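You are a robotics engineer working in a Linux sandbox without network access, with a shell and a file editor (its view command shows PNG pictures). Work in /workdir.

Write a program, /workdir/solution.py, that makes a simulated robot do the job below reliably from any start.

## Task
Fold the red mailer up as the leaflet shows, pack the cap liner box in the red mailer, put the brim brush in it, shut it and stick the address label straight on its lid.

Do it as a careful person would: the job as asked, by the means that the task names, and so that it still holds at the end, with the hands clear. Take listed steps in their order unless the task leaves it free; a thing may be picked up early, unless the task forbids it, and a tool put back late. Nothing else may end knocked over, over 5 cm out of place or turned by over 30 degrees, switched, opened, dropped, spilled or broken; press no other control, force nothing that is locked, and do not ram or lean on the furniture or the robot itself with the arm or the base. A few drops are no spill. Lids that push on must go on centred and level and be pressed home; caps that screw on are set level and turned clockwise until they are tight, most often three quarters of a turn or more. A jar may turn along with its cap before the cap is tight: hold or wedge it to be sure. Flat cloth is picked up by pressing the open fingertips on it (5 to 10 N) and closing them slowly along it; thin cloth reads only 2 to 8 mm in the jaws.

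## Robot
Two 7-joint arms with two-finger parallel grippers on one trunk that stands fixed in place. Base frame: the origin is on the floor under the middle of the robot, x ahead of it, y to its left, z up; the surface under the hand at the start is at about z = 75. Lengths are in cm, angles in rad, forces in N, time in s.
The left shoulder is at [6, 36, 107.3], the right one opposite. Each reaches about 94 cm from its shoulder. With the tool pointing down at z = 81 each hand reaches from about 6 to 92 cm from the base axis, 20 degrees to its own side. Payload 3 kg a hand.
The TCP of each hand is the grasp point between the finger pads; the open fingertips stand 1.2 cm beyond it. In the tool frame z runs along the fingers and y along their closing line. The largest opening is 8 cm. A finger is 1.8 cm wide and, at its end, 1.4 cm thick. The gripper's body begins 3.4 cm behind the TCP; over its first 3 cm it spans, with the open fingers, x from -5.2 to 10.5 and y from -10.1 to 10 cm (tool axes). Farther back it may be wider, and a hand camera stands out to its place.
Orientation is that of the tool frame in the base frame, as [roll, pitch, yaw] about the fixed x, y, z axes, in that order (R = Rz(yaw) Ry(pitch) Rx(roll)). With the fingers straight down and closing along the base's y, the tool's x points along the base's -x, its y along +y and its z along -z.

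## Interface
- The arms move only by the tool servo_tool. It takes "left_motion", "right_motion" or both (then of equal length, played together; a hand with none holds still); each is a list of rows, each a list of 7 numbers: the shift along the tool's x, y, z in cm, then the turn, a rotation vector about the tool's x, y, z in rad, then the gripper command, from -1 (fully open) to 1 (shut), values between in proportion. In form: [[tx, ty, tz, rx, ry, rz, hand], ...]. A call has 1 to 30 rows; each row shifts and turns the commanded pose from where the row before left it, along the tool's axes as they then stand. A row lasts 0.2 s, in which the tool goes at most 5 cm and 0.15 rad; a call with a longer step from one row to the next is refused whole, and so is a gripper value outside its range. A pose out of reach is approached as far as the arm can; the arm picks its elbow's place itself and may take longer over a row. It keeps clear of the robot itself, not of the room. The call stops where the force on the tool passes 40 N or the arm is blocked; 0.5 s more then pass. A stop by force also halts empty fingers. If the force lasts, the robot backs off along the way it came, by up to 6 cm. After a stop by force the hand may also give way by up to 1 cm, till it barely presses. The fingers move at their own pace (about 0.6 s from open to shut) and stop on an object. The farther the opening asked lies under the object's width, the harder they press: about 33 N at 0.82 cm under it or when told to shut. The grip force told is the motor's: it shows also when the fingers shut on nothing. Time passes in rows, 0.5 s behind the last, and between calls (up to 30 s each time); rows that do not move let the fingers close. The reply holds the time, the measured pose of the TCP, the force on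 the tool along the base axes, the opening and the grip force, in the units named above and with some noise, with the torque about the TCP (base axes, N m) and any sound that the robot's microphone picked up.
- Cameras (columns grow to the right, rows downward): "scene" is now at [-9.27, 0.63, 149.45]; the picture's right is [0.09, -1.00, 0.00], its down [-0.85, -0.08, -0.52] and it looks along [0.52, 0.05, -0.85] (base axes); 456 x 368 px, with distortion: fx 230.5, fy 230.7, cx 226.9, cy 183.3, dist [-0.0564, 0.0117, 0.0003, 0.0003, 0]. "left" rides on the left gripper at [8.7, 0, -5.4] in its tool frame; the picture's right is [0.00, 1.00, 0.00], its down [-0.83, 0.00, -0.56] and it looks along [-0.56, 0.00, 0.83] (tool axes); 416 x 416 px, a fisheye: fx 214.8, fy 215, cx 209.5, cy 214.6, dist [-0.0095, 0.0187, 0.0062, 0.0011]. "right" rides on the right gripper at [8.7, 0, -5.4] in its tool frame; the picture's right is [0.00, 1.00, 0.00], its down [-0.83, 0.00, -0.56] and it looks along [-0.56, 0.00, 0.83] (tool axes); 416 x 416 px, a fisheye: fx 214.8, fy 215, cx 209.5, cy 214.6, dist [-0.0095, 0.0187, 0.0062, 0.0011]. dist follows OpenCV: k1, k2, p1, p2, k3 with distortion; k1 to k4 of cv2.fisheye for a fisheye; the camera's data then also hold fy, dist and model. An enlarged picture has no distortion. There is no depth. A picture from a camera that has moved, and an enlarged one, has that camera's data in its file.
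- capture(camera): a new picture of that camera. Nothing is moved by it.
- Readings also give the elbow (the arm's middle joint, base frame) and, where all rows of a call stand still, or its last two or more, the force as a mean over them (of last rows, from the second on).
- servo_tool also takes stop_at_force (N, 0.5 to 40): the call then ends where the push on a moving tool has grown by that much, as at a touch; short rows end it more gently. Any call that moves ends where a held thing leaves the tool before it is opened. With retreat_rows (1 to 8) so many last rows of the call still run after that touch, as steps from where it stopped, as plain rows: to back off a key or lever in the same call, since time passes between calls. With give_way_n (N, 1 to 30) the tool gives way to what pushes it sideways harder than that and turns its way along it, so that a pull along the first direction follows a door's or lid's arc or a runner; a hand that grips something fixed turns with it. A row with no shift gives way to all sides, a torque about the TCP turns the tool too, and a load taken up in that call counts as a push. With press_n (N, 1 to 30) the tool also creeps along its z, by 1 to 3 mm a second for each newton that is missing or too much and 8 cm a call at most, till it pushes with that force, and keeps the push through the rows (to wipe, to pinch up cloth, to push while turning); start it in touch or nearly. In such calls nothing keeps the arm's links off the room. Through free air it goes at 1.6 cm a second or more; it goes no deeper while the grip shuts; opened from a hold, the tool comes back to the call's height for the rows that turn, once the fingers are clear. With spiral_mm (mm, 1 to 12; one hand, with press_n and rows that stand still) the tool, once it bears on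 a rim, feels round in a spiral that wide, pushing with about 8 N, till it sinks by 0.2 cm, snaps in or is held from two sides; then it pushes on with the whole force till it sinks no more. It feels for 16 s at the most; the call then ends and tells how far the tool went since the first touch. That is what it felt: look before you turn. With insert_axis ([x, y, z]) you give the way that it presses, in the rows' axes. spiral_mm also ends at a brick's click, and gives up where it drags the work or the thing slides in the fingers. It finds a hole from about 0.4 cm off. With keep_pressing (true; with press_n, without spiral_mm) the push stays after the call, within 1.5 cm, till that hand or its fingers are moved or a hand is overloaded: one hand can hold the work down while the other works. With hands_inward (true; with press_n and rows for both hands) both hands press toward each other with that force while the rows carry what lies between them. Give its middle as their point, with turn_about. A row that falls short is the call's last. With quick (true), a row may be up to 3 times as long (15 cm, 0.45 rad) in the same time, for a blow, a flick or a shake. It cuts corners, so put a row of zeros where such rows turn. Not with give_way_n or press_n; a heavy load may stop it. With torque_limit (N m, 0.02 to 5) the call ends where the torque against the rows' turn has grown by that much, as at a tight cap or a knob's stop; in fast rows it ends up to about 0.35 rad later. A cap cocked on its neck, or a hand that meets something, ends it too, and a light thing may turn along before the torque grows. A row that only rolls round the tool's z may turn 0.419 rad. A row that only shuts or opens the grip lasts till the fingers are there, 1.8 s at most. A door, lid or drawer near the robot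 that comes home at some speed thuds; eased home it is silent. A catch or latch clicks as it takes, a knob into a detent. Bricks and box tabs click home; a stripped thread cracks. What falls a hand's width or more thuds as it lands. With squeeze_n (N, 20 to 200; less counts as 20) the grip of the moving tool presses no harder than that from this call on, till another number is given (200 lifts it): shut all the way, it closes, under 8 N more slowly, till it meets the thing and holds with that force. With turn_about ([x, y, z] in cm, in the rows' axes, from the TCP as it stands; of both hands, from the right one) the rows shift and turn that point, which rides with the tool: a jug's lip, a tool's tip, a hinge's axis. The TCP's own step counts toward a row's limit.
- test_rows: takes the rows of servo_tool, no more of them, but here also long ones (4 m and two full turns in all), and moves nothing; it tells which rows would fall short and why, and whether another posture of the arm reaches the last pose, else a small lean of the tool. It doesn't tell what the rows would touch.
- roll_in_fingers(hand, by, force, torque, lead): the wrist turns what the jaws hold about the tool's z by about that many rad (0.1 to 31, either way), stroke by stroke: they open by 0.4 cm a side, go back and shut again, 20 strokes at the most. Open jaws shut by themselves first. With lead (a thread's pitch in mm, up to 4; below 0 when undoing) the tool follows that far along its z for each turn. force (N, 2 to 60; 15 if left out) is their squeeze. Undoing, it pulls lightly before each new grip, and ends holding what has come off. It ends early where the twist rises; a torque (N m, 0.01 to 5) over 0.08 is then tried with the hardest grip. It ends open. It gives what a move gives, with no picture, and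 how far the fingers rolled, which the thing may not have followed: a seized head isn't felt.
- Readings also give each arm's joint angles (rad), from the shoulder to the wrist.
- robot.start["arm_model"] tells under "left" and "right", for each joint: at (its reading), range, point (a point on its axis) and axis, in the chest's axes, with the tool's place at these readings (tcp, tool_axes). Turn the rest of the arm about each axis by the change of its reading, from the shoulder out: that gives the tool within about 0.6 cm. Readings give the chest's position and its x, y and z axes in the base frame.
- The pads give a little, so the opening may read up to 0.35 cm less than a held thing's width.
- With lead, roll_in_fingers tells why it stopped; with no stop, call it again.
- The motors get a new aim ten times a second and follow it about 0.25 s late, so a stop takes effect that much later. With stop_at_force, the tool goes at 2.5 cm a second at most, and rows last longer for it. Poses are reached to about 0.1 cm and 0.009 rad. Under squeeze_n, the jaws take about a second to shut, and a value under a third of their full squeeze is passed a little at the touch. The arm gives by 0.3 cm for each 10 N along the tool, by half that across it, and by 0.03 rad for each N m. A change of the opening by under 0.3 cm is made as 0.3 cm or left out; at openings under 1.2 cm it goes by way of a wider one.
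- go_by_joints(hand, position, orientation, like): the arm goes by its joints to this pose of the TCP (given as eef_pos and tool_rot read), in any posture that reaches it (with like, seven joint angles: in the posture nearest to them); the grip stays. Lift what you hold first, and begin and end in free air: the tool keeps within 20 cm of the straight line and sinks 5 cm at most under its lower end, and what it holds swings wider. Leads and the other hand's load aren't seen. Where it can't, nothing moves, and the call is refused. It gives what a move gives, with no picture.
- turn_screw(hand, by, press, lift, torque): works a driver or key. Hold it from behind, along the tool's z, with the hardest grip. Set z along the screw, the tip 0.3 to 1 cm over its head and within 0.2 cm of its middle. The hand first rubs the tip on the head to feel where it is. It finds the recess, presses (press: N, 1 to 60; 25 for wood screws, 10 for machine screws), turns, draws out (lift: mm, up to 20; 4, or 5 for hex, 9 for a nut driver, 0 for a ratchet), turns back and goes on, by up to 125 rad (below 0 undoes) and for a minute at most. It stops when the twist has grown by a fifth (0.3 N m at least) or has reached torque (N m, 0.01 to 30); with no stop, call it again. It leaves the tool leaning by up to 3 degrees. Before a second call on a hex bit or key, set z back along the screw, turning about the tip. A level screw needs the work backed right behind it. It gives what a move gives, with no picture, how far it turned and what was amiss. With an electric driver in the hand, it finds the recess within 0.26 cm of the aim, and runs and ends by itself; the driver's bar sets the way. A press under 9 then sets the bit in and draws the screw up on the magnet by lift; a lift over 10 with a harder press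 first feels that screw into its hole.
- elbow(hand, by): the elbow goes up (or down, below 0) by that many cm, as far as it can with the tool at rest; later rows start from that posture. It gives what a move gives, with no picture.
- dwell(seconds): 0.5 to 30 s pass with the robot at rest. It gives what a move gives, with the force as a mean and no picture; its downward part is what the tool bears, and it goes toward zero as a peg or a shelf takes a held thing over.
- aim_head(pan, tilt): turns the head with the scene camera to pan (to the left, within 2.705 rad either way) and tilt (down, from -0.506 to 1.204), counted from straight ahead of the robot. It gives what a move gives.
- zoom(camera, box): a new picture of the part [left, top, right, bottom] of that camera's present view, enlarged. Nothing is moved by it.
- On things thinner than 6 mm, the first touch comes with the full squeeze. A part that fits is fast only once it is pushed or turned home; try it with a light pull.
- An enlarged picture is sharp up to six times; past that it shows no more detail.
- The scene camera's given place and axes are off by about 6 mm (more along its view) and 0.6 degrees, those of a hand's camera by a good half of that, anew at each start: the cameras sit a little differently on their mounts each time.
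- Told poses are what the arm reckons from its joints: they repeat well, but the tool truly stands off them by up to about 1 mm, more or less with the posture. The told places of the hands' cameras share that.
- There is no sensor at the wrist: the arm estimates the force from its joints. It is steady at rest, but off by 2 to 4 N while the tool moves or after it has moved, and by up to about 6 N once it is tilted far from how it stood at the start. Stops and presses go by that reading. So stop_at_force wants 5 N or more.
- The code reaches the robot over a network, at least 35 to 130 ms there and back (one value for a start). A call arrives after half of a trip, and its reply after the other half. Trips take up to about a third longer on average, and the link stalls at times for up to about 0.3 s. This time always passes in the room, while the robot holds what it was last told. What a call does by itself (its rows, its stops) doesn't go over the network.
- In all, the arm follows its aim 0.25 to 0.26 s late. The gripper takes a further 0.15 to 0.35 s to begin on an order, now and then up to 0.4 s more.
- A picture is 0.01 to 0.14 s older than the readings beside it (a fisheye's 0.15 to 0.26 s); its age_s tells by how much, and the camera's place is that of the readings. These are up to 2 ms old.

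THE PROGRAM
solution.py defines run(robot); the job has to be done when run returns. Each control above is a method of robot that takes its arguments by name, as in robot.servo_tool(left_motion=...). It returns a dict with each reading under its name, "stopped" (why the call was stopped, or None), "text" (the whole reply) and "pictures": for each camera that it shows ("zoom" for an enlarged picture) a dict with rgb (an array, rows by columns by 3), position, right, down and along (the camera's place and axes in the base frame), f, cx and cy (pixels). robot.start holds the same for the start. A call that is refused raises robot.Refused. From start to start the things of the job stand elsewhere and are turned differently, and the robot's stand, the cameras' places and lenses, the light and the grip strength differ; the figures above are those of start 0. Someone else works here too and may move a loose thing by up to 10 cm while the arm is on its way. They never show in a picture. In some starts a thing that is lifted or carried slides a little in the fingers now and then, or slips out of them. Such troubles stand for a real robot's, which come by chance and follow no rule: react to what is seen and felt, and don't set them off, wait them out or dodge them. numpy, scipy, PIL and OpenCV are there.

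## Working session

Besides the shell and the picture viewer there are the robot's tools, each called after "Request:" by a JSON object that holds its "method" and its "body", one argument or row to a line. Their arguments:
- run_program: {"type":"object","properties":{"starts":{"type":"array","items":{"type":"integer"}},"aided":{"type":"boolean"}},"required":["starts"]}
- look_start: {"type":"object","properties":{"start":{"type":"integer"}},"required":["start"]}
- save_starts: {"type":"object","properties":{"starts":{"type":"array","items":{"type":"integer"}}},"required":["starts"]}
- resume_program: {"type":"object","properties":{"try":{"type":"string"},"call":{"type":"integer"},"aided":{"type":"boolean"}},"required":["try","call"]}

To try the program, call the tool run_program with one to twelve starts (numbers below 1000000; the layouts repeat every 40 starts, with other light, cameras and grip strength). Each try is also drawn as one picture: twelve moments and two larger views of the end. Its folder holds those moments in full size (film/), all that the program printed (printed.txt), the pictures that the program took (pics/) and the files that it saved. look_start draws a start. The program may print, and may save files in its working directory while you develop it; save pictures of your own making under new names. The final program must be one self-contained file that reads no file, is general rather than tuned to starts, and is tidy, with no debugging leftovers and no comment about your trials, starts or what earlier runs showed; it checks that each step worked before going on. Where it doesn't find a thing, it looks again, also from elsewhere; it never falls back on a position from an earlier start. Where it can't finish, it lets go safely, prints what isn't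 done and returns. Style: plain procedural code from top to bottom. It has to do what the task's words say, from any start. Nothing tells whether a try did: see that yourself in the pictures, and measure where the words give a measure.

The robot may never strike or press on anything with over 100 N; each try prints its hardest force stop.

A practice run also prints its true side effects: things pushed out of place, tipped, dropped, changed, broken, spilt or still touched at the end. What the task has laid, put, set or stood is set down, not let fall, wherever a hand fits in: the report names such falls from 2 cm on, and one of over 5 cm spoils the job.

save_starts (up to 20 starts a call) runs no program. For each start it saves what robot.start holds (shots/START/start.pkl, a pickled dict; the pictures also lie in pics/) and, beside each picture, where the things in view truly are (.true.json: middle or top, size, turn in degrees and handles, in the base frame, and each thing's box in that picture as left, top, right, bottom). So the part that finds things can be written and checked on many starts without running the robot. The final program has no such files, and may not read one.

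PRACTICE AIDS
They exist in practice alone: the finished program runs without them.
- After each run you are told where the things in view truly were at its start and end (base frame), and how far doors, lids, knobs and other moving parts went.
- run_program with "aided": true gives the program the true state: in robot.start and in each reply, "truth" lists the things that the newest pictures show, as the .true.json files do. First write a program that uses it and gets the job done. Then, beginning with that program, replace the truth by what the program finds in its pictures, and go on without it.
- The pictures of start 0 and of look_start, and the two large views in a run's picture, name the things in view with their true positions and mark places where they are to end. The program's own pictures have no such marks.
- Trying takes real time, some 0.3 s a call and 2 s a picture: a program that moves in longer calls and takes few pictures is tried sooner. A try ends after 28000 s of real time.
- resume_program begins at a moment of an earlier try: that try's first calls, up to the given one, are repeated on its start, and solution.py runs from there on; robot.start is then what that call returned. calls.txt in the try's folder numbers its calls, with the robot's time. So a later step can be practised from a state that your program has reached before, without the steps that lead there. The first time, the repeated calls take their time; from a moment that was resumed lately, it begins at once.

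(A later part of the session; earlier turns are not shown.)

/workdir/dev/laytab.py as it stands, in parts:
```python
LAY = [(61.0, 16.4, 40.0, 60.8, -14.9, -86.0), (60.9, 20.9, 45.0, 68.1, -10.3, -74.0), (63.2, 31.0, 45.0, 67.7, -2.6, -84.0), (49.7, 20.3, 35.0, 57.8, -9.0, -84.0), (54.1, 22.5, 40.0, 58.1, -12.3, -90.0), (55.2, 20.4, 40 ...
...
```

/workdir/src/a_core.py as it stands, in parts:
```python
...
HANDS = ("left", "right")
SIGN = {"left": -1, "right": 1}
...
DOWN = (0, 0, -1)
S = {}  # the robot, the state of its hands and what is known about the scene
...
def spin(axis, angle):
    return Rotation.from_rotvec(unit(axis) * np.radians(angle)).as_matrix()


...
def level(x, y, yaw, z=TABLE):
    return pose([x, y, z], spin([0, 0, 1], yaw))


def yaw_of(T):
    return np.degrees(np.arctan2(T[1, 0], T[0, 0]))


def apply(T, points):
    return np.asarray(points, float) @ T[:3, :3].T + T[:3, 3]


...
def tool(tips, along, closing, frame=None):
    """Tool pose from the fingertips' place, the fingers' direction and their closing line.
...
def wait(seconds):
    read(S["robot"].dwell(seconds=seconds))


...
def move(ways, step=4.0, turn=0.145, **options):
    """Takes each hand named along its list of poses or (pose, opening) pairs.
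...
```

```bash
cd /workdir; cat src/d_pack.py; cat src/dry.py; cat dev/geo.py
```

```text
# ---------------------------------------------------------------- packing

def hand_points(opening):
    """Points on the outside of a gripper and its camera, in the tool's frame."""
    points = [(x, y, z) for x in (-2.2, 0, 2.2) for y in np.linspace(-10.2, 10.2, 11) for z in (-3.5, -6, -9)]
    points += [(x, y, z) for x in (7.4, 9.4, 11.4) for y in (-2.1, 2.1) for z in (-4.6, -8.2)]
    points += [(-5.2, y, z) for y in (-1.6, 1.6) for z in (-5, -8.5)]
    points += [(x, s * (opening / 2 + y), z) for x in (-0.9, 0.9) for s in (-1, 1) for y, z in ((0, 1.2), (1.4, 1.2), (2.6, -2.4))]
    return np.array(points)


def room(T, opening, blocks):
    """How near a hand that comes in along its fingers to T gets to any (frame, size) block."""
    points = np.vstack([apply(drawn_back(T, d), hand_points(opening)) for d in (0, 1, 2, 3.5, 5)])
    nearest = np.inf
    for frame, size in blocks:
        outside = np.abs(apply(np.linalg.inv(frame), points)) - np.array(size) / 2
        nearest = min(nearest, np.where(outside.max(1) > 0, np.linalg.norm(outside.clip(0), axis=1), outside.max(1)).min())
    return nearest


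def plan_pick(name, packed):
    """The hand and the grasp that keep best clear of the other things and within reach."""
    length, width, height = SIZE[name]
    end, slant = (3.8, 21) if name == "liner" else (0, 0)
    blocks = [(raised(S[other], -SIZE[other][2] / 2), SIZE[other]) for other in ("liner", "brush") if other not in (name, *packed)]
    blocks += [(S["label"] @ pose([0, 4.0, -3.75]), (12, 11.8, 7.5)), (S["label"] @ pose([0, -1.5, -0.3]), (10.5, 0.9, 0.6)),
               (S["label"], SIZE["label"]), (S["mailer"] @ pose([0, 0, 3.2]), (17, 10.2, 6.4))]
    plans = []
    for hand in HANDS:
        for flip in (0, 180):
            foot = S[name] @ pose([0, 0, -height], spin([0, 0, 1], flip))
            natural = foot[:2, 0] @ unit([-1, -SIGN[hand]])
            for tilt in (0, -5, 5, -10, 10):
                lowest = (width / 2 + 2.35) * abs(sind(tilt)) + 0.9 * sind(slant)
                along = spin([1, 0, 0], tilt) @ [-sind(slant), 0, -cosd(slant)]
                T = tool([end, -0.05 * tilt, max(0.25 + lowest, 0.7)], along, spin([1, 0, 0], tilt) @ [0, -1, 0], foot)
                wrist = drawn_back(T, 20)[:2, 3]
                over = apply(S["mailer"], [SIGN[hand] * end, -2, 0])[:2]
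                reach = max(np.linalg.norm(place - SHOULDER[hand]) for place in (wrist, over))
                score = (min(room(T, width + 2, blocks), 1.2) - 0.02 * abs(tilt) - 0.02 * reach
                         - 0.5 * max(reach - 77, 0) - 10 * max(-0.1 - natural, 0))
                plans.append((score, hand, T, end))
    say("plan", name, [(round(p[0], 2), p[1]) for p in sorted(plans, key=lambda plan: -plan[0])[:3]])  #dev
    return max(plans, key=lambda plan: plan[0])[1:]


def pack(name, packed, height):
    """Takes a thing across its width and sets it down in the mailer with the fingertips at height."""
    width = SIZE[name][1]
    hand, T, end = plan_pick(name, packed)
    s = SIGN[hand]
    go(OTHER[hand], tool([SIGN[OTHER[hand]] * 24, -4, 26], DOWN, [0, s, 0]) if hand == "right" else
       tool([S["edge"] + 4, S["board"] - 42, TABLE + 28], DOWN, [-1, 0, 0], np.eye(4)))
    travel(hand, drawn_back(T, 12), width + 2, 0)
    look_at(name, hand)
    go(hand, drawn_back(T, 4), step=3)
    go(hand, T, step=1.2)
    jaws(hand, 0, 6, squeeze_n=20)
    log("gripped", [hand])  #dev
    go(hand, drawn_back(T, 3), drawn_back(T, 11), step=2)
    goal = tool([s * end, 0.35, height], [0, sind(7), -cosd(7)], [0, -s, 0])
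    travel(hand, drawn_back(goal, 9), 0, 1)
    look()
    go(hand, goal, step=1)
    log("down", [hand])  #dev
    jaws(hand, width + 0.6, 4, squeeze_n=200)
    go(hand, drawn_back(goal, 9), step=1.5)
    S[name] = S["mailer"] @ pose([0, 0.35, 2.0 if name == "liner" else 3.8])
    park(hand)
    look()


# ---------------------------------------------------------------- the label

def nipping(frame, y, z):
    """Fingertips at (0, y, z) of frame, pointing along its y and down, one above the other."""
    return tool([0, y, z], [0, cosd(32), -sind(32)], [0, -sind(32), -cosd(32)], frame)


def take_label():
    """Pinches the end that stands out from the feeder and peels the label off."""
    label = S["label"]
    go("right", (raised(aim("right"), max(TABLE + 24 - aim("right")[2, 3], 0)), 3.5), nipping(label, -9, 11))
    go("right", nipping(label, -7, 0.5))
    look_at("label", "right")
    go("right", nipping(label, -2.75, 0.5), step=1)
    jaws("right", 0, 4)
    go("right", *[nipping(label, y, z) for y, z in ((-2.6, 1.2), (-2.3, 2.5), (-1.9, 4), (-1.9, 6))], step=0.6)
    go("right", nipping(label, -4, 12), step=2)


def stick_label():
    """Rolls the label onto the lid from its far end, pins it, lets go and presses it on."""
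    target = S["mailer"] @ pose([2.7, 0.17, 6.4])

    def laid(length):
        free = 7 - length
        slope = 32 + 5 * free / 7
        return nipping(target, 4.25 - length - free * cosd(slope), free * sind(slope))

    def dab(x, y, z):
        out = unit([-1, 1, 0])
        return tool([x, y, z + 0.41 + 0.035 * (y - 3)], -out * sind(28) - [0, 0, cosd(28)], [out[1], -out[0], 0])

    go("right", raised(laid(0), 7), step=3)
    look()
    go("right", raised(laid(0), 1), step=2)
    go("right", *map(laid, (0, 1.5, 3, 4.5)), step=0.4)
    travel("left", dab(2.2, 3, 7.4), 0, 2)
    go("left", dab(2.2, 3, 6.0), step=0.3)
    log("pin")  #dev
    held = aim("right")
    go("right", (shifted(held, [0, 0.3, 0.5]), 1.2))
    go("right", shifted(held, [0, -3.5, 0.5]), step=0.4)
    go("right", shifted(held, [8, -6, 8]))
    for y in (3.6, 2.2, 0.8, -0.6, -2, -3.2):
        go("left", raised(aim("left"), 1.2), dab(2.7, y, 7.2), dab(2.7, y, 6.4), dab(2.7, y, 6.0), step=1)
        log("dab", ["left"])  #dev
    lift_off("left", 6)
    park("left", "right")
    look()


# ---------------------------------------------------------------- the job

def run(robot):
    S.update(robot=robot, at={}, force={}, width={})
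    read(robot.start)
    S.update(aim=dict(S["at"]), opening=dict(S["width"]))
    survey()
    raise_front_and_back()
    erect_sides()
    prepare_lid()
    pack("liner", (), 4.0)
    pack("brush", ("liner",), 2.9)
    shut_lid()
    take_label()
    stick_label()
"""kinematic dry run over layouts: reach, arm-arm distance, clearance from the things"""
import sys; sys.path.insert(0,'/workdir/dev')
import geo, pickle, numpy as np
from survey import things
from laytab import LAY
def load(*files):
    g={}; exec(''.join(open('/workdir/src/'+f).read() for f in files),g); return g
class Dry:
    def __init__(s,n,g):
        s.g=g; s.start=pickle.load(open(f'/workdir/shots/{n}/start.pkl','rb')); s.H=g['HANDS']
        s.q={h:np.array(s.start[h+'_joint angles']) for h in s.H}; s.T={h:geo.fk(h,s.q[h])[0] for h in s.H}; s.w={h:8 for h in s.H}; s.t=0; s.rep={}; s.start=s.reply(); s.skip=False
    def reply(s):
        r={'stopped':None,'time':round(s.t,1),'text':'click'}
        for h in s.H:
            r[h+'_eef_pos']=s.T[h][:3,3].tolist(); r[h+'_tool_rot']=geo.Rot.from_matrix(s.T[h][:3,:3]).as_euler('xyz').tolist(); r[h+'_width']=max(s.w[h],0.3)
            r[h+'_wrist_force']=[0,0,20 if s.T[h][2,3]<82.4 and abs(s.T[h][2,2])<0.3 else 0]
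        return r
    def put(s,kind,val,what):
        f=sys._getframe(); 
        while f.f_code.co_name in ('put','servo_tool','move','go','jaws','travel','park','lift_off','let_go','carry','hold_down'): 
            last=f; f=f.f_back
        k=(f.f_code.co_name+'.'+last.f_code.co_name,kind)
        if k not in s.rep or val<s.rep[k][0]: s.rep[k]=(round(val,1),what,f.f_lineno)
    def servo_tool(s,left_motion=None,right_motion=None,**kw):
        M={'left':left_motion,'right':right_motion}; n=len(left_motion or right_motion); S=s.g['S']
        for i in range(n):
            for h,m in M.items():
                if m:
                    r=m[i]; assert np.linalg.norm(r[:3])<=5 and np.linalg.norm(r[3:6])<=0.15
                    s.T[h]=s.T[h]@geo.pose(r[:3],geo.Rot.from_rotvec(r[3:6]).as_matrix()); s.w[h]=(1-r[6])*4
                    s.q[h],e=geo.ik(h,s.T[h],s.q[h],25); e=e[0]+20*e[1]
                    if e>0.15: s.put('MISS'+h[0].upper(),-e,'q'+''.join(str(j+1) for j,(q,(a,b)) in enumerate(zip(s.q[h],geo.AM[h]['range'])) if min(q-a,b-q)<0.02))
                    elif s.q[h][3]<0.75: s.put('far'+h[0].upper(),s.q[h][3],'')
            s.t+=0.2
            if i%2 and i<n-1: continue
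            sp={h:geo.spheres(h,s.q[h],s.w[h]) for h in s.H}
            d=geo.apart(sp['left'],sp['right'])
            if d[0]<(2.5 if d[1]>3 else 0.5): s.put('near',d[0],d[1:])
            for h in s.H:
                if not M[h]: continue
                for name,(F,size) in s.obs.items():
                    if name in ('liner','brush') and (s.g['gap'](S[name],F)[0]>3 or sys._getframe(3).f_code.co_name=='pack' or sys._getframe(2).f_code.co_name=='pack'): continue
                    b=sp[h] if name not in ('table','label','board') else sp[h][sp[h][:,4]>0]
                    o=np.abs((b[:,:3]-F[:3,3])@F[:3,:3])-np.array(size)/2; dd=np.linalg.norm(o.clip(0),axis=1)-b[:,3]; k=dd.argmin()
                    if dd[k]<0.6: s.put(h[0].upper()+':'+name,dd[k],int(b[k,4]))
        s.t+=0.6
        return s.reply()
    def dwell(s,seconds): s.t+=seconds; return s.reply()
def setup(n,patch=None):
    g=load('a_core.py','c_fold.py','d_pack.py'); S=g['S']; D=Dry(n,g); T=things(n); level=g['level']; pose=g['pose']
    g['SIZE']={'liner':(10.5,4.5,1.7),'brush':(9,3.2,1.8),'label':(6,8.5,0)}
    for k in ('log','say','heard','look','look_at'): g[k]=lambda *a,**k:None
    def survey():
        m=T['red mailer']; S['mailer']=level(*m['centre'][:2],m['yaw']); r=LAY[n]; S['edge']=E=r[2]; B=level(r[3],r[4],r[5])
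        c=g['apply'](B,[[i*7.5,j*16.5,0] for i in (-1,1) for j in (-1,1)])[:,:2]; c=c[np.argsort(-c[:,1])[:2]]; c=c[np.argsort(c[:,0])]
        S['board']=bl=float(max(np.interp([E+1,E+19],c[:,0],c[:,1])))
        for k,name in (('liner','cap liner box'),('brush','brim brush'),('label','address label')): t=T[name]; S[k]=level(*t['centre'][:2],t['yaw'],np.mean(t['foot_top_z']) if k=='label' else t['foot_top_z'][1])
        S['fold']={k:0 for k in ('front','back','lid','tuck')}
        D.obs={'table':(pose([E+50,0,74]),(100,300,2)),'board':(B@pose([0,0,.4]),(15,33,.8)),'feeder':(S['label']@pose([0,4,-3.75]),(12,11.8,7.5)),'label':(S['label'],(6,8.5,.1)),
          'liner':(S['liner']@pose([0,0,-.85]),(10.5,4.5,1.7)),'brush':(S['brush']@pose([0,0,-.9]),(9,3.2,1.8)),'cap':(pose([E+39,bl+63,80.4]),(40,24,10.8)),'leaflet':(pose([E+54,bl+15,90]),(20,40,30))}
        g['park']('left','right') if 0 else None
    g['survey']=survey
    if patch: patch(g)
    return g,D
def one(n,patch=None):
    g,D=setup(n,patch)
    try: g['run'](D)
    except g['Setback'] as e: D.rep['end','setback']=(0,str(e),0)
    return f"{n} E{g['S']['edge']:.0f} bl{g['S']['board']:.0f} t{D.t:.0f}: "+' | '.join(f"{k[0]} {k[1]} {v[0]} {v[1]}" for k,v in D.rep.items())
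if __name__=='__main__':
    from multiprocessing import Pool
    for s in Pool(2).imap(one,[int(a) for a in sys.argv[1:]] or range(40)): print(s)
from lib import *
import pickle
AM=pickle.load(open('/workdir/shots/0/start.pkl','rb'))['arm_model']
CH=np.array([0,0,107.3])
def rodr(a,t):
    K=np.array([[0,-a[2],a[1]],[a[2],0,-a[0]],[-a[1],a[0],0]]); return np.eye(3)+np.sin(t)*K+(1-np.cos(t))*K@K
def fk(h,q):
    m=AM[h]; R=np.eye(3); t=np.zeros(3); P=[];A=[]
    for i in range(7):
        a=unit(m['axis'][i]); p=np.array(m['point'][i])+CH
        P.append(R@p+t); A.append(R@a)
        Q=rodr(a,q[i]-m['at'][i]); t=t+R@(p-Q@p); R=R@Q
    Ra=np.array(m['tool_axes']).T
    return pose(R@(np.array(m['tcp'])+CH)+t,R@Ra),np.array(P),np.array(A)
def ik(h,T,q0=None,it=120):
    m=AM[h]; lim=np.array(m['range']); q=np.array(m['at'] if q0 is None else q0,float)
    for k in range(it):
        X,P,A=fk(h,q)
        e=np.r_[(T[:3,3]-X[:3,3])/50,Rot.from_matrix(T[:3,:3]@X[:3,:3].T).as_rotvec()]
        if np.linalg.norm(e)<2e-4: break
        J=np.vstack([np.cross(A,X[:3,3]-P).T/50,A.T]); n=np.linalg.norm(e)
        if n>0.15: e*=0.15/n
        free=np.ones(7)
        for _ in range(2):
            Jf=J*free; dq=Jf.T@np.linalg.solve(Jf@Jf.T+1e-4*np.eye(6),e)
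            bad=((q+dq<lim[:,0])|(q+dq>lim[:,1]))
            if not bad.any(): break
            free[bad]=0
        q=np.clip(q+dq,lim[:,0],lim[:,1])
    X=fk(h,q)[0]
    return q,gap(X,T)
def spheres(h,q,w):
    """hand, wrist and forearm as spheres: (centre, radius, part)"""
    T,P,A=fk(h,q); out=[]
    def tl(p,r,n): out.append((*(T@[*p,1])[:3],r,n))
    for s in (-1,1):
        for x in (-0.3,0.3):
            for z,y in ((0.55,0.7),(-0.2,0.7),(-1.2,1.3),(-2.2,1.9),(-3,1.9)): tl((x,s*(w/2+y),z),0.68,0)
    for y in np.linspace(-8.6,8.6,9):
        for x in (-0.5,0.5): tl((x,y,-5.0),1.6,1)
        for x in (-1,1): tl((x,y*0.95,-7.2),2.1,1); tl((x,y*0.9,-9.0),2.1,1)
    tl((9.4,0,-6.4),2.1,2)
    for s in np.linspace(0,1,4): tl((3+5*s,0,-10+2.5*s),0.8,2)
    for z in (-12.5,-14.5): tl((0,0,z),4.5,3)
    sg=1
    tl((0,6.3,-12.5),2.2,3); tl((-3.6,0,-6.8),2.0,2)
    for z,r in ((-18,4.8),(-21,5),(-25,4.4)): tl((0,0,z),r,4)
    W=P[5]; a6=A[5]*(1 if h=='right' else -1); a5=unit(P[3]-W)
    mid=(T@[0,0,-20.7,1])[:3]
    out.append((*((W+mid)/2),5.2,4))
    for s,r in ((0,5.2),(4,5),(9,4.8)): out.append((*(W+a6*s),r,5))
    for s in (6,12,18): out.append((*(W+a5*s+a6*8),4.2,5))
    for s in (22,28,34): out.append((*(W+a5*s+a6*1),6,5))
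    return np.array(out)
def apart(a,b):
    d=np.linalg.norm(a[:,None,:3]-b[None,:,:3],axis=2)-a[:,None,3]-b[None,:,3]
    i,j=np.unravel_index(d.argmin(),d.shape); return d[i,j],int(a[i,4]),int(b[j,4])
```

```bash
cd /workdir/src; cat ../dev/lib.py; cat ../dev/survey.py; cat ../last ../lq ../lastn ../callat
```

```text
import time, re
import cv2
import numpy as np
from scipy.spatial.transform import Rotation as Rot
from PIL import Image

S = {}
class Halt(Exception): pass
SIDES = ("left", "right")

def unit(v):
    v = np.asarray(v, float)
    return v / np.linalg.norm(v)

def rot(axis, deg):
    return Rot.from_rotvec(unit(axis) * np.radians(deg)).as_matrix()

def pose(p, R):
    T = np.eye(4); T[:3, :3] = R; T[:3, 3] = p
    return T

def axes(z, y):
    z = unit(z); y = np.asarray(y, float); y = unit(y - z * (y @ z))
    return np.column_stack([np.cross(y, z), y, z])

def note(r):
    S["last"] = r
    for line in r.get("text", "").split("\n"):
        if "click" in line or "thud" in line or "crack" in line: say("  >>", line[:100])
    for h in SIDES:
        if h + "_eef_pos" in r:
            S[h] = pose(r[h + "_eef_pos"], Rot.from_euler("xyz", r[h + "_tool_rot"]).as_matrix())
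    for t in r.get("truth", []) or []:
        S.setdefault("truth", {})[t["name"]] = t
    return r

def begin(robot):
    S["robot"] = robot
    note(robot.start)
    S["cmd"] = {h: S[h].copy() for h in SIDES}
    S["grip"] = {h: float(np.clip(1 - robot.start[h + "_width"] / 4, -1, 1)) if robot.start[h + "_gripper_force"] < 10 else 1.0 for h in SIDES}

def between(A, B, s):
    w = Rot.from_matrix(A[:3, :3].T @ B[:3, :3]).as_rotvec()
    return pose(A[:3, 3] + s * (B[:3, 3] - A[:3, 3]), A[:3, :3] @ Rot.from_rotvec(w * s).as_matrix())

def gap(A, B):
    return np.linalg.norm(A[:3, 3] - B[:3, 3]), Rot.from_matrix(A[:3, :3].T @ B[:3, :3]).magnitude()

def row(A, B, g):
    D = np.linalg.inv(A) @ B
    return [*map(float, D[:3, 3]), *map(float, Rot.from_matrix(D[:3, :3]).as_rotvec()), float(g)]

def move(left=None, right=None, step=3.0, turn=0.13, lgrip=None, rgrip=None, again=1, **kw):
    """ways: a pose, or a list of poses or (pose, opening) pairs"""
    ways = {}
    for h, w, g in (("left", left, lgrip), ("right", right, rgrip)):
        if g is not None:
            S["grip"][h] = 1 - g / 4
            if w is None: w = S["cmd"][h]
        if w is not None:
            w = w if isinstance(w, list) else [w]
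            ways[h] = []; g = S["grip"][h]
            for p in w:
                if isinstance(p, tuple): p, g = p[0], 1 - p[1] / 4
                ways[h].append((p, g))
    n = max(len(w) for w in ways.values())
    at = {h: (S['cmd'][h], S['grip'][h]) for h in ways}
    track = {h: [] for h in ways}
    for i in range(n):
        to = {h: w[min(i, len(w) - 1)] for h, w in ways.items()}
        k = max(max(int(np.ceil(max(gap(at[h][0], to[h][0])[0] / step, gap(at[h][0], to[h][0])[1] / turn) - 1e-6)) for h in ways), 1)
        for h in ways:
            track[h] += [(between(at[h][0], to[h][0], (j + 1) / k), at[h][1] + (to[h][1] - at[h][1]) * (j + 1) / k) for j in range(k)]
        at = to
    total = len(next(iter(track.values())))
    for i in range(0, total, 30):
        args = {}
        for h in ways:
            seq = [(S['cmd'][h], 0)] + track[h][i:i + 30]
            S['cmd'][h], S['grip'][h] = seq[-1]
            args[h + "_motion"] = [row(a[0], b[0], np.clip(b[1], -1, 1)) for a, b in zip(seq, seq[1:])]
        r = note(S["robot"].servo_tool(**args, **kw))
        for h in ways:
            odd = [k for k in r if k.startswith(h + " hand")]
            for k in odd: say("  !!", k, r[k][:90])
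            e, a = gap(S[h], S["cmd"][h]); f = np.linalg.norm(r[h + "_wrist_force"])
            drift = e > 0.14 + 0.033 * f or a > 0.02 + 0.004 * f
            if drift and not r["stopped"]: say(f"  drift {h} {fmt(S[h][:3,3]-S['cmd'][h][:3,3])} {a:.3f} f{f:.0f} t={r['time']}")
            if r["stopped"] or odd or drift or "press_n" in kw or "give_way_n" in kw:
                S["cmd"][h] = S[h].copy()
        if r["stopped"]:
            say("  stopped:", r["stopped"][:75], r["time"])
            if "stop_at_force" in kw or S.get("goon"): break
            if again == 0: log("STOP"); raise Halt
            k = re.search(r"row (\d+)", r["stopped"]); k = i + (int(k.group(1)) - 1 if k else 0)
            r2 = move(**{h: [(p, 4*(1 - g)) for p, g in track[h][k:]] for h in ways}, step=step, turn=turn, again=again - 1, **kw)
            r2["text"] += r["text"]
            return r2
    return r

def jump(h, T, like=None):
    kw = {} if like is None else {"like": list(map(float, like))}
    r = note(S["robot"].go_by_joints(hand=h, position=T[:3, 3].tolist(), orientation=Rot.from_matrix(T[:3, :3]).as_euler("xyz").tolist(), **kw))
    S["cmd"][h] = T.copy()
    return r

def snap(cam, box=None):
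    if box is None:
        return note(S["robot"].capture(camera=cam))["pictures"][cam]
    return note(S["robot"].zoom(camera=cam, box=[int(b) for b in box]))["pictures"]["zoom"]

def project(pic, P):
    P = np.asarray(P, float) - np.asarray(pic["position"])
    x, y, z = P @ np.asarray(pic["right"]), P @ np.asarray(pic["down"]), P @ np.asarray(pic["along"])
    if pic.get("model") == "fisheye":
        r = np.hypot(x, y) + 1e-9
        t = np.arctan2(r, z); k = pic["dist"]
        d = t * (1 + k[0] * t**2 + k[1] * t**4 + k[2] * t**6 + k[3] * t**8)
        u, v = d * x / r, d * y / r
    else:
        z = np.maximum(z, 1e-3)
        u, v = x / z, y / z
        if "dist" in pic:
            k1, k2, p1, p2, k3 = pic["dist"]
            q = np.minimum(u * u + v * v, 4)
            s = 1 + k1 * q + k2 * q * q + k3 * q**3
            u, v = u * s + 2 * p1 * u * v + p2 * (q + 2 * u * u), v * s + p1 * (q + 2 * v * v) + 2 * p2 * u * v
    return np.stack([pic["f"] * u + pic["cx"], pic.get("fy", pic["f"]) * v + pic["cy"]], -1)

def flat(pic, F, x0, x1, y0, y1, res, z=0.0):
    X, Y = np.meshgrid(np.arange(x0, x1, res), np.arange(y1, y0, -res))
    P = np.stack([X, Y, np.full_like(X, z)], -1) @ F[:3, :3].T + F[:3, 3]
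    uv = project(pic, P).astype(np.float32)
    return cv2.remap(np.ascontiguousarray(pic["rgb"]), uv[..., 0], uv[..., 1], cv2.INTER_LINEAR)

def zoom_at(cam, pic, P, half):
    u, v = project(pic, P)
    H, W = pic["rgb"].shape[:2]
    u = np.clip(u, half, W - half); v = np.clip(v, half, H - half)
    return snap(cam, [u - half, v - half, u + half, v + half])

def true_frame():
    m = S["truth"]["red mailer"]
    return pose([m["centre"][0], m["centre"][1], 75.0], rot([0, 0, 1], m["yaw"]))

DOWN = axes([0, 0, -1], [0, 1, 0])
def save(name, im):
    Image.fromarray(np.ascontiguousarray(im)).save(name)
def fmt(v, n=2):
    return np.round(np.asarray(v, float), n).tolist()

SHORT = {"front wall":"F","back wall":"B","lid":"lid","tuck flap":"tuck","left lid wing":"Lw","right lid wing":"Rw",
 "left front ear":"LFe","right front ear":"RFe","left back ear":"LBe","right back ear":"RBe","left outer wall":"Lo","left wall top":"Lt",
 "left inner wall":"Li","right outer wall":"Ro","right wall top":"Rt","right inner wall":"Ri"}
def angles():
    t = {x["name"]: x for x in S["last"].get("truth", []) or []}
    s = " ".join(f"{v}={t['red mailer '+k]['now']:.0f}" for k, v in SHORT.items() if "red mailer " + k in t and abs(t['red mailer '+k]['now'])>=0.5)
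    m = t.get("red mailer")
    return (f"@{m['centre']} {m['yaw']} t{m.get('tilt')} " if m else "") + s
def log(tag, hands=SIDES):
    r = S["last"]; Fi = np.linalg.inv(S["F"])
    s = f"[{tag}] t={r.get('time')} "
    for h in hands:
        if h + "_eef_pos" in r:
            tip = Fi @ S[h] @ [0, 0, 1.2, 1]
            s += f"{h[0].upper()} tip{fmt(tip[:3])} f{fmt(Fi[:3,:3] @ r[h + '_wrist_force'],1)} w{r[h+'_width']} "+(f"q{fmt(r[h+'_joint angles'],1)} " if S.get('q') and h+'_joint angles' in r else '')
    for k in r:
        if "reach" in k or "sound" in k or "heard" in k: s += f" <{k}: {r[k]}>"
    say(s + angles())
FILM = []
def shot(tag, P=(0, 3, 3), half=32, cam="scene"):
    if cam == "scene" and "scenepic" in S: pic = S["scenepic"]
    else:
        pic = snap(cam)
        if cam == "scene": S["scenepic"] = pic
    z = zoom_at(cam, pic, (S["F"] @ [*P, 1])[:3], half) if half else pic
    im = cv2.resize(np.ascontiguousarray(z["rgb"]), (456, 373))
    im = np.clip(im * (110 / np.median(im)), 0, 255).astype(np.uint8)
    cv2.putText(im, tag, (4, 16), 0, 0.55, (255, 255, 0), 1, cv2.LINE_AA)
    FILM.append(im)
    say(f"   shot {tag}: {angles()}")
    n = min(4, len(FILM)); ims = FILM + [np.zeros_like(im)] * (-len(FILM) % n)
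    save("shots.jpg", np.vstack([np.hstack(ims[i:i + n]) for i in range(0, len(ims), n)]))
def tool(tip, z, y):
    """tool pose from the fingertips' place and the tool axes in the mailer's frame"""
    R = axes(z, y)
    return S["F"] @ pose(np.asarray(tip, float) - 1.2 * R[:, 2], R)

def say(*a):
    with open("log.txt", "a") as f: print(*a, file=f)
def hold(h, n=8):
    r = move(**{h: [S["cmd"][h]] * 6}, press_n=n, keep_pressing=True)
    return r
def C(h): return S["cmd"][h]
def low(R):
    """how far the shut fingers' lowest corner lies below the middle of their tips (R: tool axes, z up)"""
    return 0.75 * abs(R[2, 0]) + 1.35 * abs(R[2, 1])
def ang(n): return S['truth']['red mailer '+n]['now']
def press_pose(x,y,z,ya,depth,w=0):
    R=axes(z,ya); l=0.75*abs(R[2,0])+(w/2+1.35)*abs(R[2,1])
    return tool([x,y,0.3+l-depth],z,ya)
def sind(a): return np.sin(np.radians(a))
def cosd(a): return np.cos(np.radians(a))
def up(T,d):
    T=T.copy(); T[2,3]+=d; return T
def along(T,d):
    T=T.copy(); T[:3,3]+=d*T[:3,2]; return T
def shift(T,v):
    T=T.copy(); T[:3,3]+=S['F'][:3,:3]@np.array(v,float); return T
def lift_off(h,d=8):
    move(**{h:[up(C(h),0.4),up(C(h),0.9),up(C(h),1.8),up(C(h),d)]})
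def drag_to(h,x,y):
    F0=true_frame(); F1=pose([x,y,75],rot([0,0,1],-90))
    S['F']=F0; P=lambda d: press_pose(0,3,[0,0,-1],[-1,0,0],d)
    move(**{h:[P(-8),P(-0.7)]}); move(**{h:[P(0.2)]},step=0.3); move(**{h:[C(h)]*2},press_n=15); log('drag0',[h])
    T=C(h).copy(); S['F']=F1; G=P(0); G[2,3]=T[2,3]; move(**{h:G},step=0.6,turn=0.05,press_n=15); log('drag1',[h])
    lift_off(h)
def W(a,r,x,off=0,t=None):  # tool along a front wall at angle a, tips r from the hinge; camera to the right
    t=90-a if t is None else t
    zz=np.array([0,sind(t),-cosd(t)]); u=np.array([0,cosd(t),sind(t)])
    return tool(np.array([x,-4.9-r*cosd(a),0.15+r*sind(a)])+off*u,zz,-u)
def crease(a0,top,r,x):
    def Q(a,t,w): return W(a,r,x,0,t),w
    way=[(W(a,r,x),0) for a in np.linspace(a0,125,8)]
    for s in np.linspace(0,1,8)[1:]:
        a=125+(top-125)*s; t=-35+30*s; g=a-90+t
        w=0.5+(6.1-r)*sind(g)+1.0*s
        T=shift(W(a,r,x,w/2,t),0.15*np.array([0,-sind(a),-cosd(a)]))
        way.append((T,w))
    move(right=way+[way[-1]]*5,step=1); log(f'crease{top}',['right'])
    out=[(shift(W(a,r+(top-a)*0.03,x,w/2+0.5,-5),0.15*np.array([0,-sind(a),-cosd(a)])),w+1) for a in np.linspace(top,top-50,6)]
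    move(right=out+[up(out[-1][0],5)],step=0.7); log('rel',['right'])
def repinch(r,x):
    S['F']=true_frame(); a=ang('front wall')
    move(right=[W(a,8.5,x),W(a,r,x)],rgrip=3); move(right=[C('right')]*2,rgrip=0); log('pinch',['right'])
    return a

def run(robot):
    begin(robot)
    try: main()
    except Halt: pass
def chain(tag, h='left'):
    a, b, c = (ang(f'{h} {n}') for n in ('outer wall', 'wall top', 'inner wall')); r = S['last']; Fi = np.linalg.inv(S['F'])
    p = np.array([8.32, 0.15]) + sum(l*np.array([cosd(t), sind(t)]) for l, t in ((6.11, a), (0.67, a+b), (6.05, a+b+c)))
    m = S['truth']['red mailer']
    say(f"[{tag}] t={r['time']} o{a} t{b} i{c} sum{a+b+c:.1f} end{fmt(p)} tip{fmt((Fi @ S[h] @ [0,0,1.2,1])[:3])} f{fmt(Fi[:3,:3] @ r[h+'_wrist_force'],0)} w{r[h+'_width']} g{r[h+'_gripper_force']} F{ang('front wall')} B{ang('back wall')} z{m['centre'][2]} tl{m.get('tilt')}")
from lib import *
import pickle,json,glob
def things(n):
    d={}
    for f in glob.glob(f'/workdir/shots/{n}/pics/*.true.json'):
        for t in json.load(open(f))['things']: d[t['name']]=t
    return d
def corners(t):
    c=np.array(t['centre'][:2]); a=np.radians(t['yaw']); u=np.array([np.cos(a),np.sin(a)]); v=np.array([-u[1],u[0]])
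    return np.array([c+u*t['size'][0]/2*i+v*t['size'][1]/2*j for i,j in ((1,1),(1,-1),(-1,-1),(-1,1))])
if __name__=='__main__':
  names=set()
  for n in range(40):
    st=pickle.load(open(f'/workdir/shots/{n}/start.pkl','rb')); d=things(n); names|=set(d)
    im=flat(st['pictures']['scene'],pose([0,0,75],np.eye(3)),25,60,-60,-35,0.25).astype(float).mean(2)
    p=np.median(im,0); g=np.abs(np.convolve(p,[1,1,0,-1,-1],'same')); g[:4]=0; g[-4:]=0
    k=np.where(g>0.35*g.max())[0].max(); k=k-4+g[k-4:k+1].argmax()
    l=d['cap liner box']; a=np.radians(l['yaw']); d['parcel board']=dict(centre=[l['centre'][0]-5.5*np.sin(a),l['centre'][1]+5.5*np.cos(a)],size=[15,33],yaw=l['yaw']); b=corners(d['parcel board']); m=d['red mailer']; f=corners(d['label feeder'])
    o=np.argsort(-b[:,1])[:2]; 
    cap=[t for k2,t in d.items() if 'cap' in k2 and 'brush' not in k2 and 'liner' not in k2]
    print(n,'edge %.1f'%(25+k*.25),'m',m['centre'][:2],m['yaw'],'board left',np.round(b[o][np.argsort(b[o][:,0])]).tolist(),'feed x>%.0f y<%.0f'%(f[:,0].min(),f[:,1].max()))
  print([x for x in names if 'mailer' not in x])
#!/bin/bash
# last [from-tag]
d=$(ls -d /workdir/runs/* | tail -1); echo $d; if [ -n "$1" ]; then tail -n $1 $d/log.txt; else cat $d/log.txt; fi; cp $d/shots.jpg /workdir/shots.jpg 2>/dev/null; tail -1 $d/calls.txt | cut -c1-40; date +%T
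#!/bin/bash
/workdir/last $1 | sed -E 's/ (L|R)(Fe|Be|o|t|i)=[0-9]+//g'
#!/bin/bash
# lastn N [grep pattern]
for d in $(ls -d /workdir/runs/* | tail -$1); do echo "== $(basename $d) $(tail -1 $d/calls.txt | cut -c1-14)"; grep -E "${2:-.}" $d/log.txt; done; date +%T
#!/bin/bash
# callat RUN TIME...
d=$(ls -d /workdir/runs/$1*); shift; for t in "$@"; do grep " $t s " $d/calls.txt | cut -c1-40; done
```

```bash
cd /workdir/src; export OMP_NUM_THREADS=1; time python dry.py > /tmp/dry.txt; python - <<'E'
import re,collections
d=collections.defaultdict(list)
for l in open('/tmp/dry.txt'):
    n=l.split()[0]
    for it in l.split(': ',1)[1].strip().split(' | '):
        p=it.split(' ',3)
        if len(p)>=3: d[p[0],p[1]].append((float(p[2]),n,p[3] if len(p)>3 else ''))
for k,v in d.items():
    v.sort(); print(k,len(v),' '.join(f"{n}:{x}{w if i==0 else ''}" for i,(x,n,w) in enumerate(v[:7])))
E
```

```text
('slide_to_edge.move', 'L:leaflet') 4 39:-2.24 3:-2.1 2:-0.1 0:0.1
('swing_base.go', 'near') 27 31:-2.8(5, 4) 11:-2.7 27:-2.3 15:-1.9 34:-1.4 2:-1.3 14:-1.2
('crease_front.go', 'near') 40 7:-4.7(5, 5) 31:-3.1 29:-2.3 3:-2.2 25:-1.8 33:-1.7 8:-1.7
('crease_back.go', 'L:leaflet') 21 18:-2.12 22:-2.1 24:-2.1 28:-2.1 3:-2.1 30:-2.1 31:-2.1
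('crease_back.go', 'near') 40 12:-3.1(5, 5) 3:-2.7 31:-2.7 8:-2.0 29:-1.6 5:-1.6 30:-1.5
('crease_wing.travel', 'L:cap') 20 0:0.41 12:0.4 17:0.4 18:0.4 22:0.4 23:0.4 24:0.4
('crease_wing.go', 'L:cap') 20 18:-0.61 22:-0.6 24:-0.6 28:-0.6 3:-0.6 30:-0.6 31:-0.6
('pack.jaws', 'L:liner') 24 0:-0.60 1:-0.6 11:-0.6 13:-0.6 14:-0.6 15:-0.6 18:-0.6
('pack.jaws', 'L:brush') 20 0:-0.70 1:-0.7 11:-0.7 13:-0.7 14:-0.7 15:-0.7 18:-0.7
('lift_front.travel', 'near') 29 31:-1.5(5, 4) 16:1.3 34:1.3 1:1.4 8:1.4 10:1.5 11:1.5
('fold_ears.go', 'near') 26 30:-3.4(5, 5) 12:0.7 24:0.7 34:0.8 5:0.8 3:0.9 32:0.9
('swing_base.lift_off', 'near') 9 31:-1.6(5, 4) 11:-0.7 27:-0.4 15:0.5 34:0.8 2:1.3 14:1.5
('fold_ears.travel', 'near') 2 3:1.2(5, 3) 31:1.9
('raise_side.travel', 'L:cap') 8 18:0.11 22:0.1 24:0.1 28:0.1 3:0.1 30:0.1 31:0.1
('raise_side.move', 'L:cap') 8 18:0.11 22:0.1 24:0.1 28:0.1 3:0.1 30:0.1 31:0.1
('raise_side.go', 'L:cap') 8 18:0.11 22:0.1 24:0.1 28:0.1 3:0.1 30:0.1 31:0.1
('nudge_back.go', 'L:cap') 8 18:-0.01 22:-0.0 24:-0.0 28:-0.0 3:-0.0 30:-0.0 31:-0.0
('roll_side.travel', 'L:cap') 8 18:0.11 22:0.1 24:0.1 28:0.1 3:0.1 30:0.1 31:0.1
('roll_side.go', 'L:cap') 8 18:0.11 22:0.1 24:0.1 28:0.1 3:0.1 30:0.1 31:0.1
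('roll_side.go', 'near') 7 27:-4.0(1, 3) 3:-2.0 31:-2.0 29:-1.8 30:-1.2 23:-0.4 12:0.3
('latch_side.go', 'near') 8 27:-4.5(5, 4) 29:-2.1 3:-1.9 31:-1.9 30:-1.3 23:-0.7 12:0.0
('latch_side.jaws', 'near') 8 27:-3.1(1, 3) 29:-1.8 3:-1.7 31:-1.7 23:-0.4 30:-0.4 12:0.3
('shut_lid.travel', 'L:leaflet') 8 18:-2.23 22:-2.2 24:-2.2 28:-2.2 3:-2.2 30:-2.2 31:-2.2
('shut_lid.go', 'L:leaflet') 8 18:-1.71 22:-1.7 24:-1.7 28:-1.7 3:-1.7 30:-1.7 31:-1.7
('take_label.go', 'MISSR') 9 3:-23.1q6 36:-20.9 6:-16.3 35:-14.9 24:-12.5 12:-11.5 32:-9.3
('take_label.go', 'R:table') 2 35:-1.11 3:-0.5
('take_label.go', 'R:board') 2 35:-1.61 3:-1.3
('take_label.go', 'R:feeder') 2 3:-0.70 35:-0.7
('take_label.jaws', 'MISSR') 7 36:-21.5q2 6:-15.4 12:-9.7 32:-8.9 35:-8.9 3:-7.3 8:-6.4
('take_label.jaws', 'R:table') 2 35:-1.11 3:-0.5
('take_label.jaws', 'R:board') 2 35:-1.61 3:-1.3
('take_label.jaws', 'R:feeder') 2 35:-0.70 3:-0.3
('stick_label.go', 'MISSR') 8 6:-131.0q 35:-12.2 3:-10.6 12:-4.4 24:-4.4 32:-4.3 8:-2.5
('pack.jaws', 'R:brush') 17 10:-0.70 12:-0.7 16:-0.7 17:-0.7 19:-0.7 20:-0.7 21:-0.7
('raise_front_and_back.hold_down', 'R:feeder') 1 6:0.12
('raise_front_and_back.lift_off', 'R:feeder') 1 6:0.12
('fold_ears.go', 'R:feeder') 1 6:0.25
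('roll_side.travel', 'R:feeder') 2 36:-1.61 6:-1.6
('roll_side.go', 'R:feeder') 2 36:-1.61 6:-1.6
('hold_side.go', 'R:feeder') 2 36:-2.44 6:-2.4
('leave_side.go', 'R:feeder') 2 36:-1.94 6:-1.9
('pack.jaws', 'R:liner') 15 10:-0.60 16:-0.6 17:-0.6 19:-0.6 20:-0.6 21:-0.6 25:-0.6
('take_label.go', 'R:leaflet') 1 6:0.14
('stick_label.go', 'farR') 2 6:0.4 36:0.7
('stick_label.go', 'R:leaflet') 1 6:-2.34
('slide_to_edge.move', 'near') 2 7:-6.5(5, 4) 11:2.3
('slide_to_edge.move', 'farR') 1 7:0.7
('shut_lid.travel', 'farL') 4 21:0.5 33:0.5 19:0.7 8:0.7
('slide_to_edge.move', 'R:feeder') 2 9:0.12 36:0.3
('pinch_tuck.go', 'farR') 1 11:0.7
('pinch_tuck.jaws', 'farR') 1 11:0.7
('prepare_lid.let_go', 'farR') 1 11:0.7
('prepare_lid.park', 'farR') 1 11:0.7
('pack.go', 'MISSL') 4 23:-92.3q 37:-82.9 27:-20.7 12:-1.4
('pack.jaws', 'MISSL') 4 37:-92.8q25 27:-20.7 23:-12.3 12:-1.4
('stick_label.park', 'MISSR') 2 12:-15.7q56 24:-13.5
('shut_lid.travel', 'MISSL') 6 27:-33.9q6 23:-31.2 37:-31.2 33:-7.7 21:-1.2 19:-0.7
('swing_base.go', 'farR') 2 23:0.7 37:0.7
('pack.travel', 'MISSL') 3 37:-25.1q12 27:-20.8 23:-18.5
('pack.park', 'MISSL') 3 27:-16.8q6 37:-9.1 23:-9.0
('shut_lid.go', 'MISSL') 3 27:-27.7q6 23:-26.0 37:-26.0
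('shut_lid.lift_off', 'MISSL') 3 27:-7.5q6 23:-4.9 37:-4.9
('shut_lid.park', 'MISSL') 3 27:-16.8q6 37:-9.1 23:-9.0
('stick_label.travel', 'MISSL') 3 27:-32.7q6 37:-21.5 23:-21.4
('stick_label.travel', 'near') 3 27:-5.8(4, 3) 23:-3.6 37:-3.6
('stick_label.go', 'MISSL') 3 27:-137.7q123456 37:-14.3 23:-14.2
('stick_label.go', 'near') 3 27:-6.1(4, 3) 23:-2.5 37:-2.5
('stick_label.lift_off', 'MISSL') 3 27:-132.3q123456 37:-12.6 23:-12.5
('stick_label.park', 'MISSL') 3 27:-126.6q123456 37:-14.7 23:-14.5
('slide_to_edge.move', 'L:cap') 3 29:-1.52 32:-0.1 24:0.6
('raise_side.travel', 'MISSL') 1 27:-11.1q56
('raise_side.move', 'MISSL') 1 27:-9.9q56
('raise_side.move', 'L:table') 1 27:-0.51
('raise_side.go', 'MISSL') 1 27:-9.3q56
('raise_side.go', 'L:table') 1 27:-0.41
('nudge_back.go', 'MISSL') 1 27:-61.4q3567
('roll_side.travel', 'MISSL') 1 27:-14.8q67
('roll_side.go', 'MISSL') 1 27:-4.3q56
('latch_side.go', 'MISSL') 1 27:-11.6q1356
('latch_side.jaws', 'MISSL') 1 27:-1.8q16
('erect_sides.park', 'MISSL') 1 27:-30.3q1356
('pinch_tuck.go', 'MISSL') 1 27:-32.7q1356
('pinch_tuck.jaws', 'MISSL') 1 27:-19.7q6
('erect_sides.park', 'near') 2 27:-5.1(5, 4) 30:1.1
('crease_wing.go', 'near') 1 27:-2.9(1, 1)
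('prepare_lid.let_go', 'MISSL') 1 27:-22.8q6
('prepare_lid.park', 'MISSL') 1 27:-24.8q6
('crease_wing.travel', 'MISSL') 1 27:-60.5q13567
('crease_wing.go', 'MISSL') 1 27:-63.0q13567
('prepare_lid.go', 'MISSL') 1 27:-22.8q67
('shut_lid.go', 'near') 1 27:1.3(5, 2)
('fold_ears.go', 'L:cap') 1 28:-0.85
('raise_side.travel', 'near') 1 30:1.2(5, 5)
('crease_back.go', 'farL') 1 33:0.7
('raise_side.travel', 'R:feeder') 1 36:-0.51
('raise_side.move', 'R:feeder') 1 36:-0.91
('raise_side.go', 'R:feeder') 1 36:-0.51
('hold_side.go', 'R:label') 1 36:-1.04
('leave_side.go', 'R:label') 1 36:-0.64
real	1m26.996s
user	2m48.667s
sys	0m0.172s
```

```bash
cd /workdir/src; cat > z_dev.py <<'E'


# ---------------------------------------------------------------- development only
import pickle
SHORT = {"front wall": "front", "back wall": "back", "lid": "lid", "tuck flap": "tuck"}
for _h in HANDS:
    SHORT.update({f"{_h} lid wing": _h + " wing", f"{_h} front ear": _h + " front ear", f"{_h} back ear": _h + " back ear",
                  f"{_h} outer wall": _h + " outer", f"{_h} wall top": _h + " top", f"{_h} inner wall": _h + " inner"})
ABB = {"front": "F", "back": "B", "lid": "lid", "tuck": "tuck"}
for _h in HANDS:
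    ABB.update({f"{_h} {a}": _h[0].upper() + b for a, b in (("wing", "w"), ("front ear", "f"), ("back ear", "b"), ("outer", "o"), ("top", "t"), ("inner", "i"))})
NAMES = {"liner": "cap liner box", "brush": "brim brush", "label": "address label"}
TRUTH = {}


def say(*a):
    with open("log.txt", "a") as f: print(*a, file=f)


def fmt(v, n=1):
    return "[" + ",".join(f"{x:.{n}f}" for x in np.ravel(v)) + "]"


def take_truth(r):
    for t in r.get("truth") or []: TRUTH[t["name"]] = t


def true_folds():
    return {v: TRUTH["red mailer " + k]["now"] for k, v in SHORT.items() if "red mailer " + k in TRUTH}


def true_mailer():
    m = TRUTH["red mailer"]
    return level(*m["centre"][:2], m["yaw"])


def true_thing(k):
    t = TRUTH[NAMES[k]]
    return level(*t["centre"][:2], t["yaw"], np.mean(t["foot_top_z"]) if k == "label" else t["foot_top_z"][1])


def heard(r):
    take_truth(r)
    for line in r["text"].split("\n"):
        if "click" in line or "thud" in line or "crack" in line: say("  >>", r["time"], line[:80])
    for k in r:
        if k.startswith(("left hand", "right hand")): say("  !!", r["time"], k, r[k][:110])
    if r["stopped"]: say("  STOP", r["time"], r["stopped"][:110])
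    with open("track.txt", "a") as f:
        print(r["time"], *[x for h in HANDS for x in r[h + "_joint angles"]], file=f)


def log(tag, hands=HANDS):
    r = S["last"]; take_truth(r); Fi = np.linalg.inv(S["mailer"])
    s = f"[{tag}] t={r['time']:.1f} "
    for h in hands:
        s += f"{h[0].upper()}{fmt((Fi @ S['at'][h] @ [0, 0, 1.2, 1])[:3])} f{fmt(Fi[:3, :3] @ S['force'][h], 0)} w{S['width'][h]} "
    if "red mailer" in TRUTH:
        D = Fi @ true_mailer(); m = TRUTH["red mailer"]
        s += f"d{fmt(D[:2, 3], 2)}{yaw_of(D):.1f} " + (f"tilt{m['tilt']} " if (m.get("tilt") or 0) > 1 else "")
        now = true_folds(); old = S.setdefault("logged", {})
        for k, v in now.items():
            if abs(v - old.get(k, 0)) > 1.5: s += f"{ABB[k]}={v:.0f} "; old[k] = v
    say(s)


def keep(kind, views, **more):
    for v in views.values():
        v["rgb"] = np.ascontiguousarray(v["rgb"])
    n = S["kept"] = S.get("kept", 0) + 1
    state = {k: S[k] for k in ("mailer", "edge", "board", "liner", "brush", "label") if k in S}
    pickle.dump(dict(kind=kind, views=views, truth=dict(TRUTH), at=dict(S["at"]), width=dict(S["width"]), time=S["last"]["time"],
                     q={h: S["last"][h + "_joint angles"] for h in HANDS}, fold=dict(S.get("fold", {})), **state, **more), open(f"look{n:02d}.pkl", "wb"))
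E
cat > y_truth.py <<'E'


# ---------------------------------------------------------------- truth in place of vision
SIZE = {"liner": (10.5, 4.5, 1.7), "brush": (9, 3.2, 1.8), "label": (6, 8.5, 0)}
PICS = True


def project(pic, P):
    P = np.asarray(P, float) - np.asarray(pic["position"])
    return np.array([pic["f"] * (P @ pic["right"]) / (P @ pic["along"]) + pic["cx"], pic["f"] * (P @ pic["down"]) / (P @ pic["along"]) + pic["cy"]])


def snap(cam):
    r = S["robot"].capture(camera=cam); take_truth(r)
    return r["pictures"][cam]


def scene_zoom(P, half):
    u, v = np.clip(project(S["scene"], P), half, [456 - half, 368 - half])
    r = S["robot"].zoom(camera="scene", box=[int(x) for x in (u - half, v - half, u + half, v + half)]); take_truth(r)
    return r["pictures"]["zoom"]


def survey():
    take_truth(S["robot"].start)
    S["scene"] = S["robot"].start["pictures"]["scene"]
    S["mailer"] = true_mailer(); S["fold"] = {k: 0.0 for k in ABB}
    for k in NAMES: S[k] = true_thing(k)
    r = min(LAY.values(), key=lambda r: np.hypot(r[0] - S["mailer"][0, 3], r[1] - S["mailer"][1, 3]) + np.hypot(r[3] - S["liner"][0, 3], r[4] - S["liner"][1, 3]) / 10)
    S["edge"] = E = r[2]; B = level(r[3], r[4], r[5])
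    c = apply(B, [[i * 7.5, j * 16.5, 0] for i in (-1, 1) for j in (-1, 1)])[:, :2]; c = c[np.argsort(-c[:, 1])[:2]]; c = c[np.argsort(c[:, 0])]
    S["board"] = float(max(np.interp([E + 1, E + 19], c[:, 0], c[:, 1])))
    say("edge", E, "board", round(S["board"], 1))
    middle = apply(S["mailer"], [0, 3, 0])
    for k, (dx, dy, yaw, z) in enumerate(((-10, 17, 0, 30), (-3, 20, 45, 22), (0, 22, 90, 26))):
        move({h: [tool(middle + [dx, -SIGN[h] * dy, z], DOWN, spin([0, 0, 1], SIGN[h] * yaw) @ [0, 1, 0], np.eye(4))] for h in HANDS})
        look()
    log("surveyed", [])


def look(*hinges):
    wait(0.5); take_truth(S["last"])
    if PICS:
        views = {h: snap(h) for h in HANDS}
        views["scene"] = scene_zoom(apply(S["mailer"], [0, 5, 3]), 70)
        keep("look", views, hinges=hinges)
    log("look", [])
    S["mailer"] = true_mailer()
    S["fold"].update(true_folds())


def look_at(name, hand):
    wait(0.5); take_truth(S["last"])
    if PICS:
        keep(name, {hand: snap(hand), "scene": scene_zoom(S[name][:3, 3], 45)})
    say("look_at", name, fmt((np.linalg.inv(S[name]) @ true_thing(name))[:3, 3], 2))


_run = run


def run(robot):
    try:
        _run(robot)
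    except Setback as e:
        import traceback
        log("SETBACK " + str(e)); say(" < ".join(f"{f.name}:{f.lineno}" for f in traceback.extract_tb(e.__traceback__)[::-1][:4]))
    for k in NAMES:
        D = np.linalg.inv(true_mailer()) @ true_thing(k); say(k, fmt(D[:3, 3], 2), round(yaw_of(D), 1))
    say(" ".join(f"{ABB[k]}={v:.0f}" for k, v in true_folds().items()))
E
cat > mk <<'E'
#!/bin/bash
cd /workdir/src; cat a_core.py c_fold.py d_pack.py z_dev.py ../dev/laytab.py y_truth.py "$@" > ../solution.py; python -m py_compile ../solution.py
E
chmod +x mk; head -c 300 ../dev/laytab.py; ./mk; python -c "
import sys; sys.path.insert(0,'../dev'); import geo; print(geo.AM['left']['range'], geo.AM['right']['range'])"
```

```text
LAY = [(61.0, 16.4, 40.0, 60.8, -14.9, -86.0), (60.9, 20.9, 45.0, 68.1, -10.3, -74.0), (63.2, 31.0, 45.0, 67.7, -2.6, -84.0), (49.7, 20.3, 35.0, 57.8, -9.0, -84.0), (54.1, 22.5, 40.0, 58.1, -12.3, -90.0), (55.2, 20.4, 40.0, 63.2, -14.5, -77.0), (59.9, 22.1, 40.0, 64.2, -11.0, 85.0), (67.1, 25.5, 50.[[-2.86234, 2.86234], [-1.72788, 1.72788], [-2.86234, 2.86234], [0.10472, 3.03687], [-2.86234, 2.86234], [-0.57596, 3.12414], [-3.64774, 2.07694]] [[-2.86234, 2.86234], [-1.72788, 1.72788], [-2.86234, 2.86234], [0.10472, 3.03687], [-2.86234, 2.86234], [-0.57596, 3.12414], [-3.64774, 2.07694]]
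```

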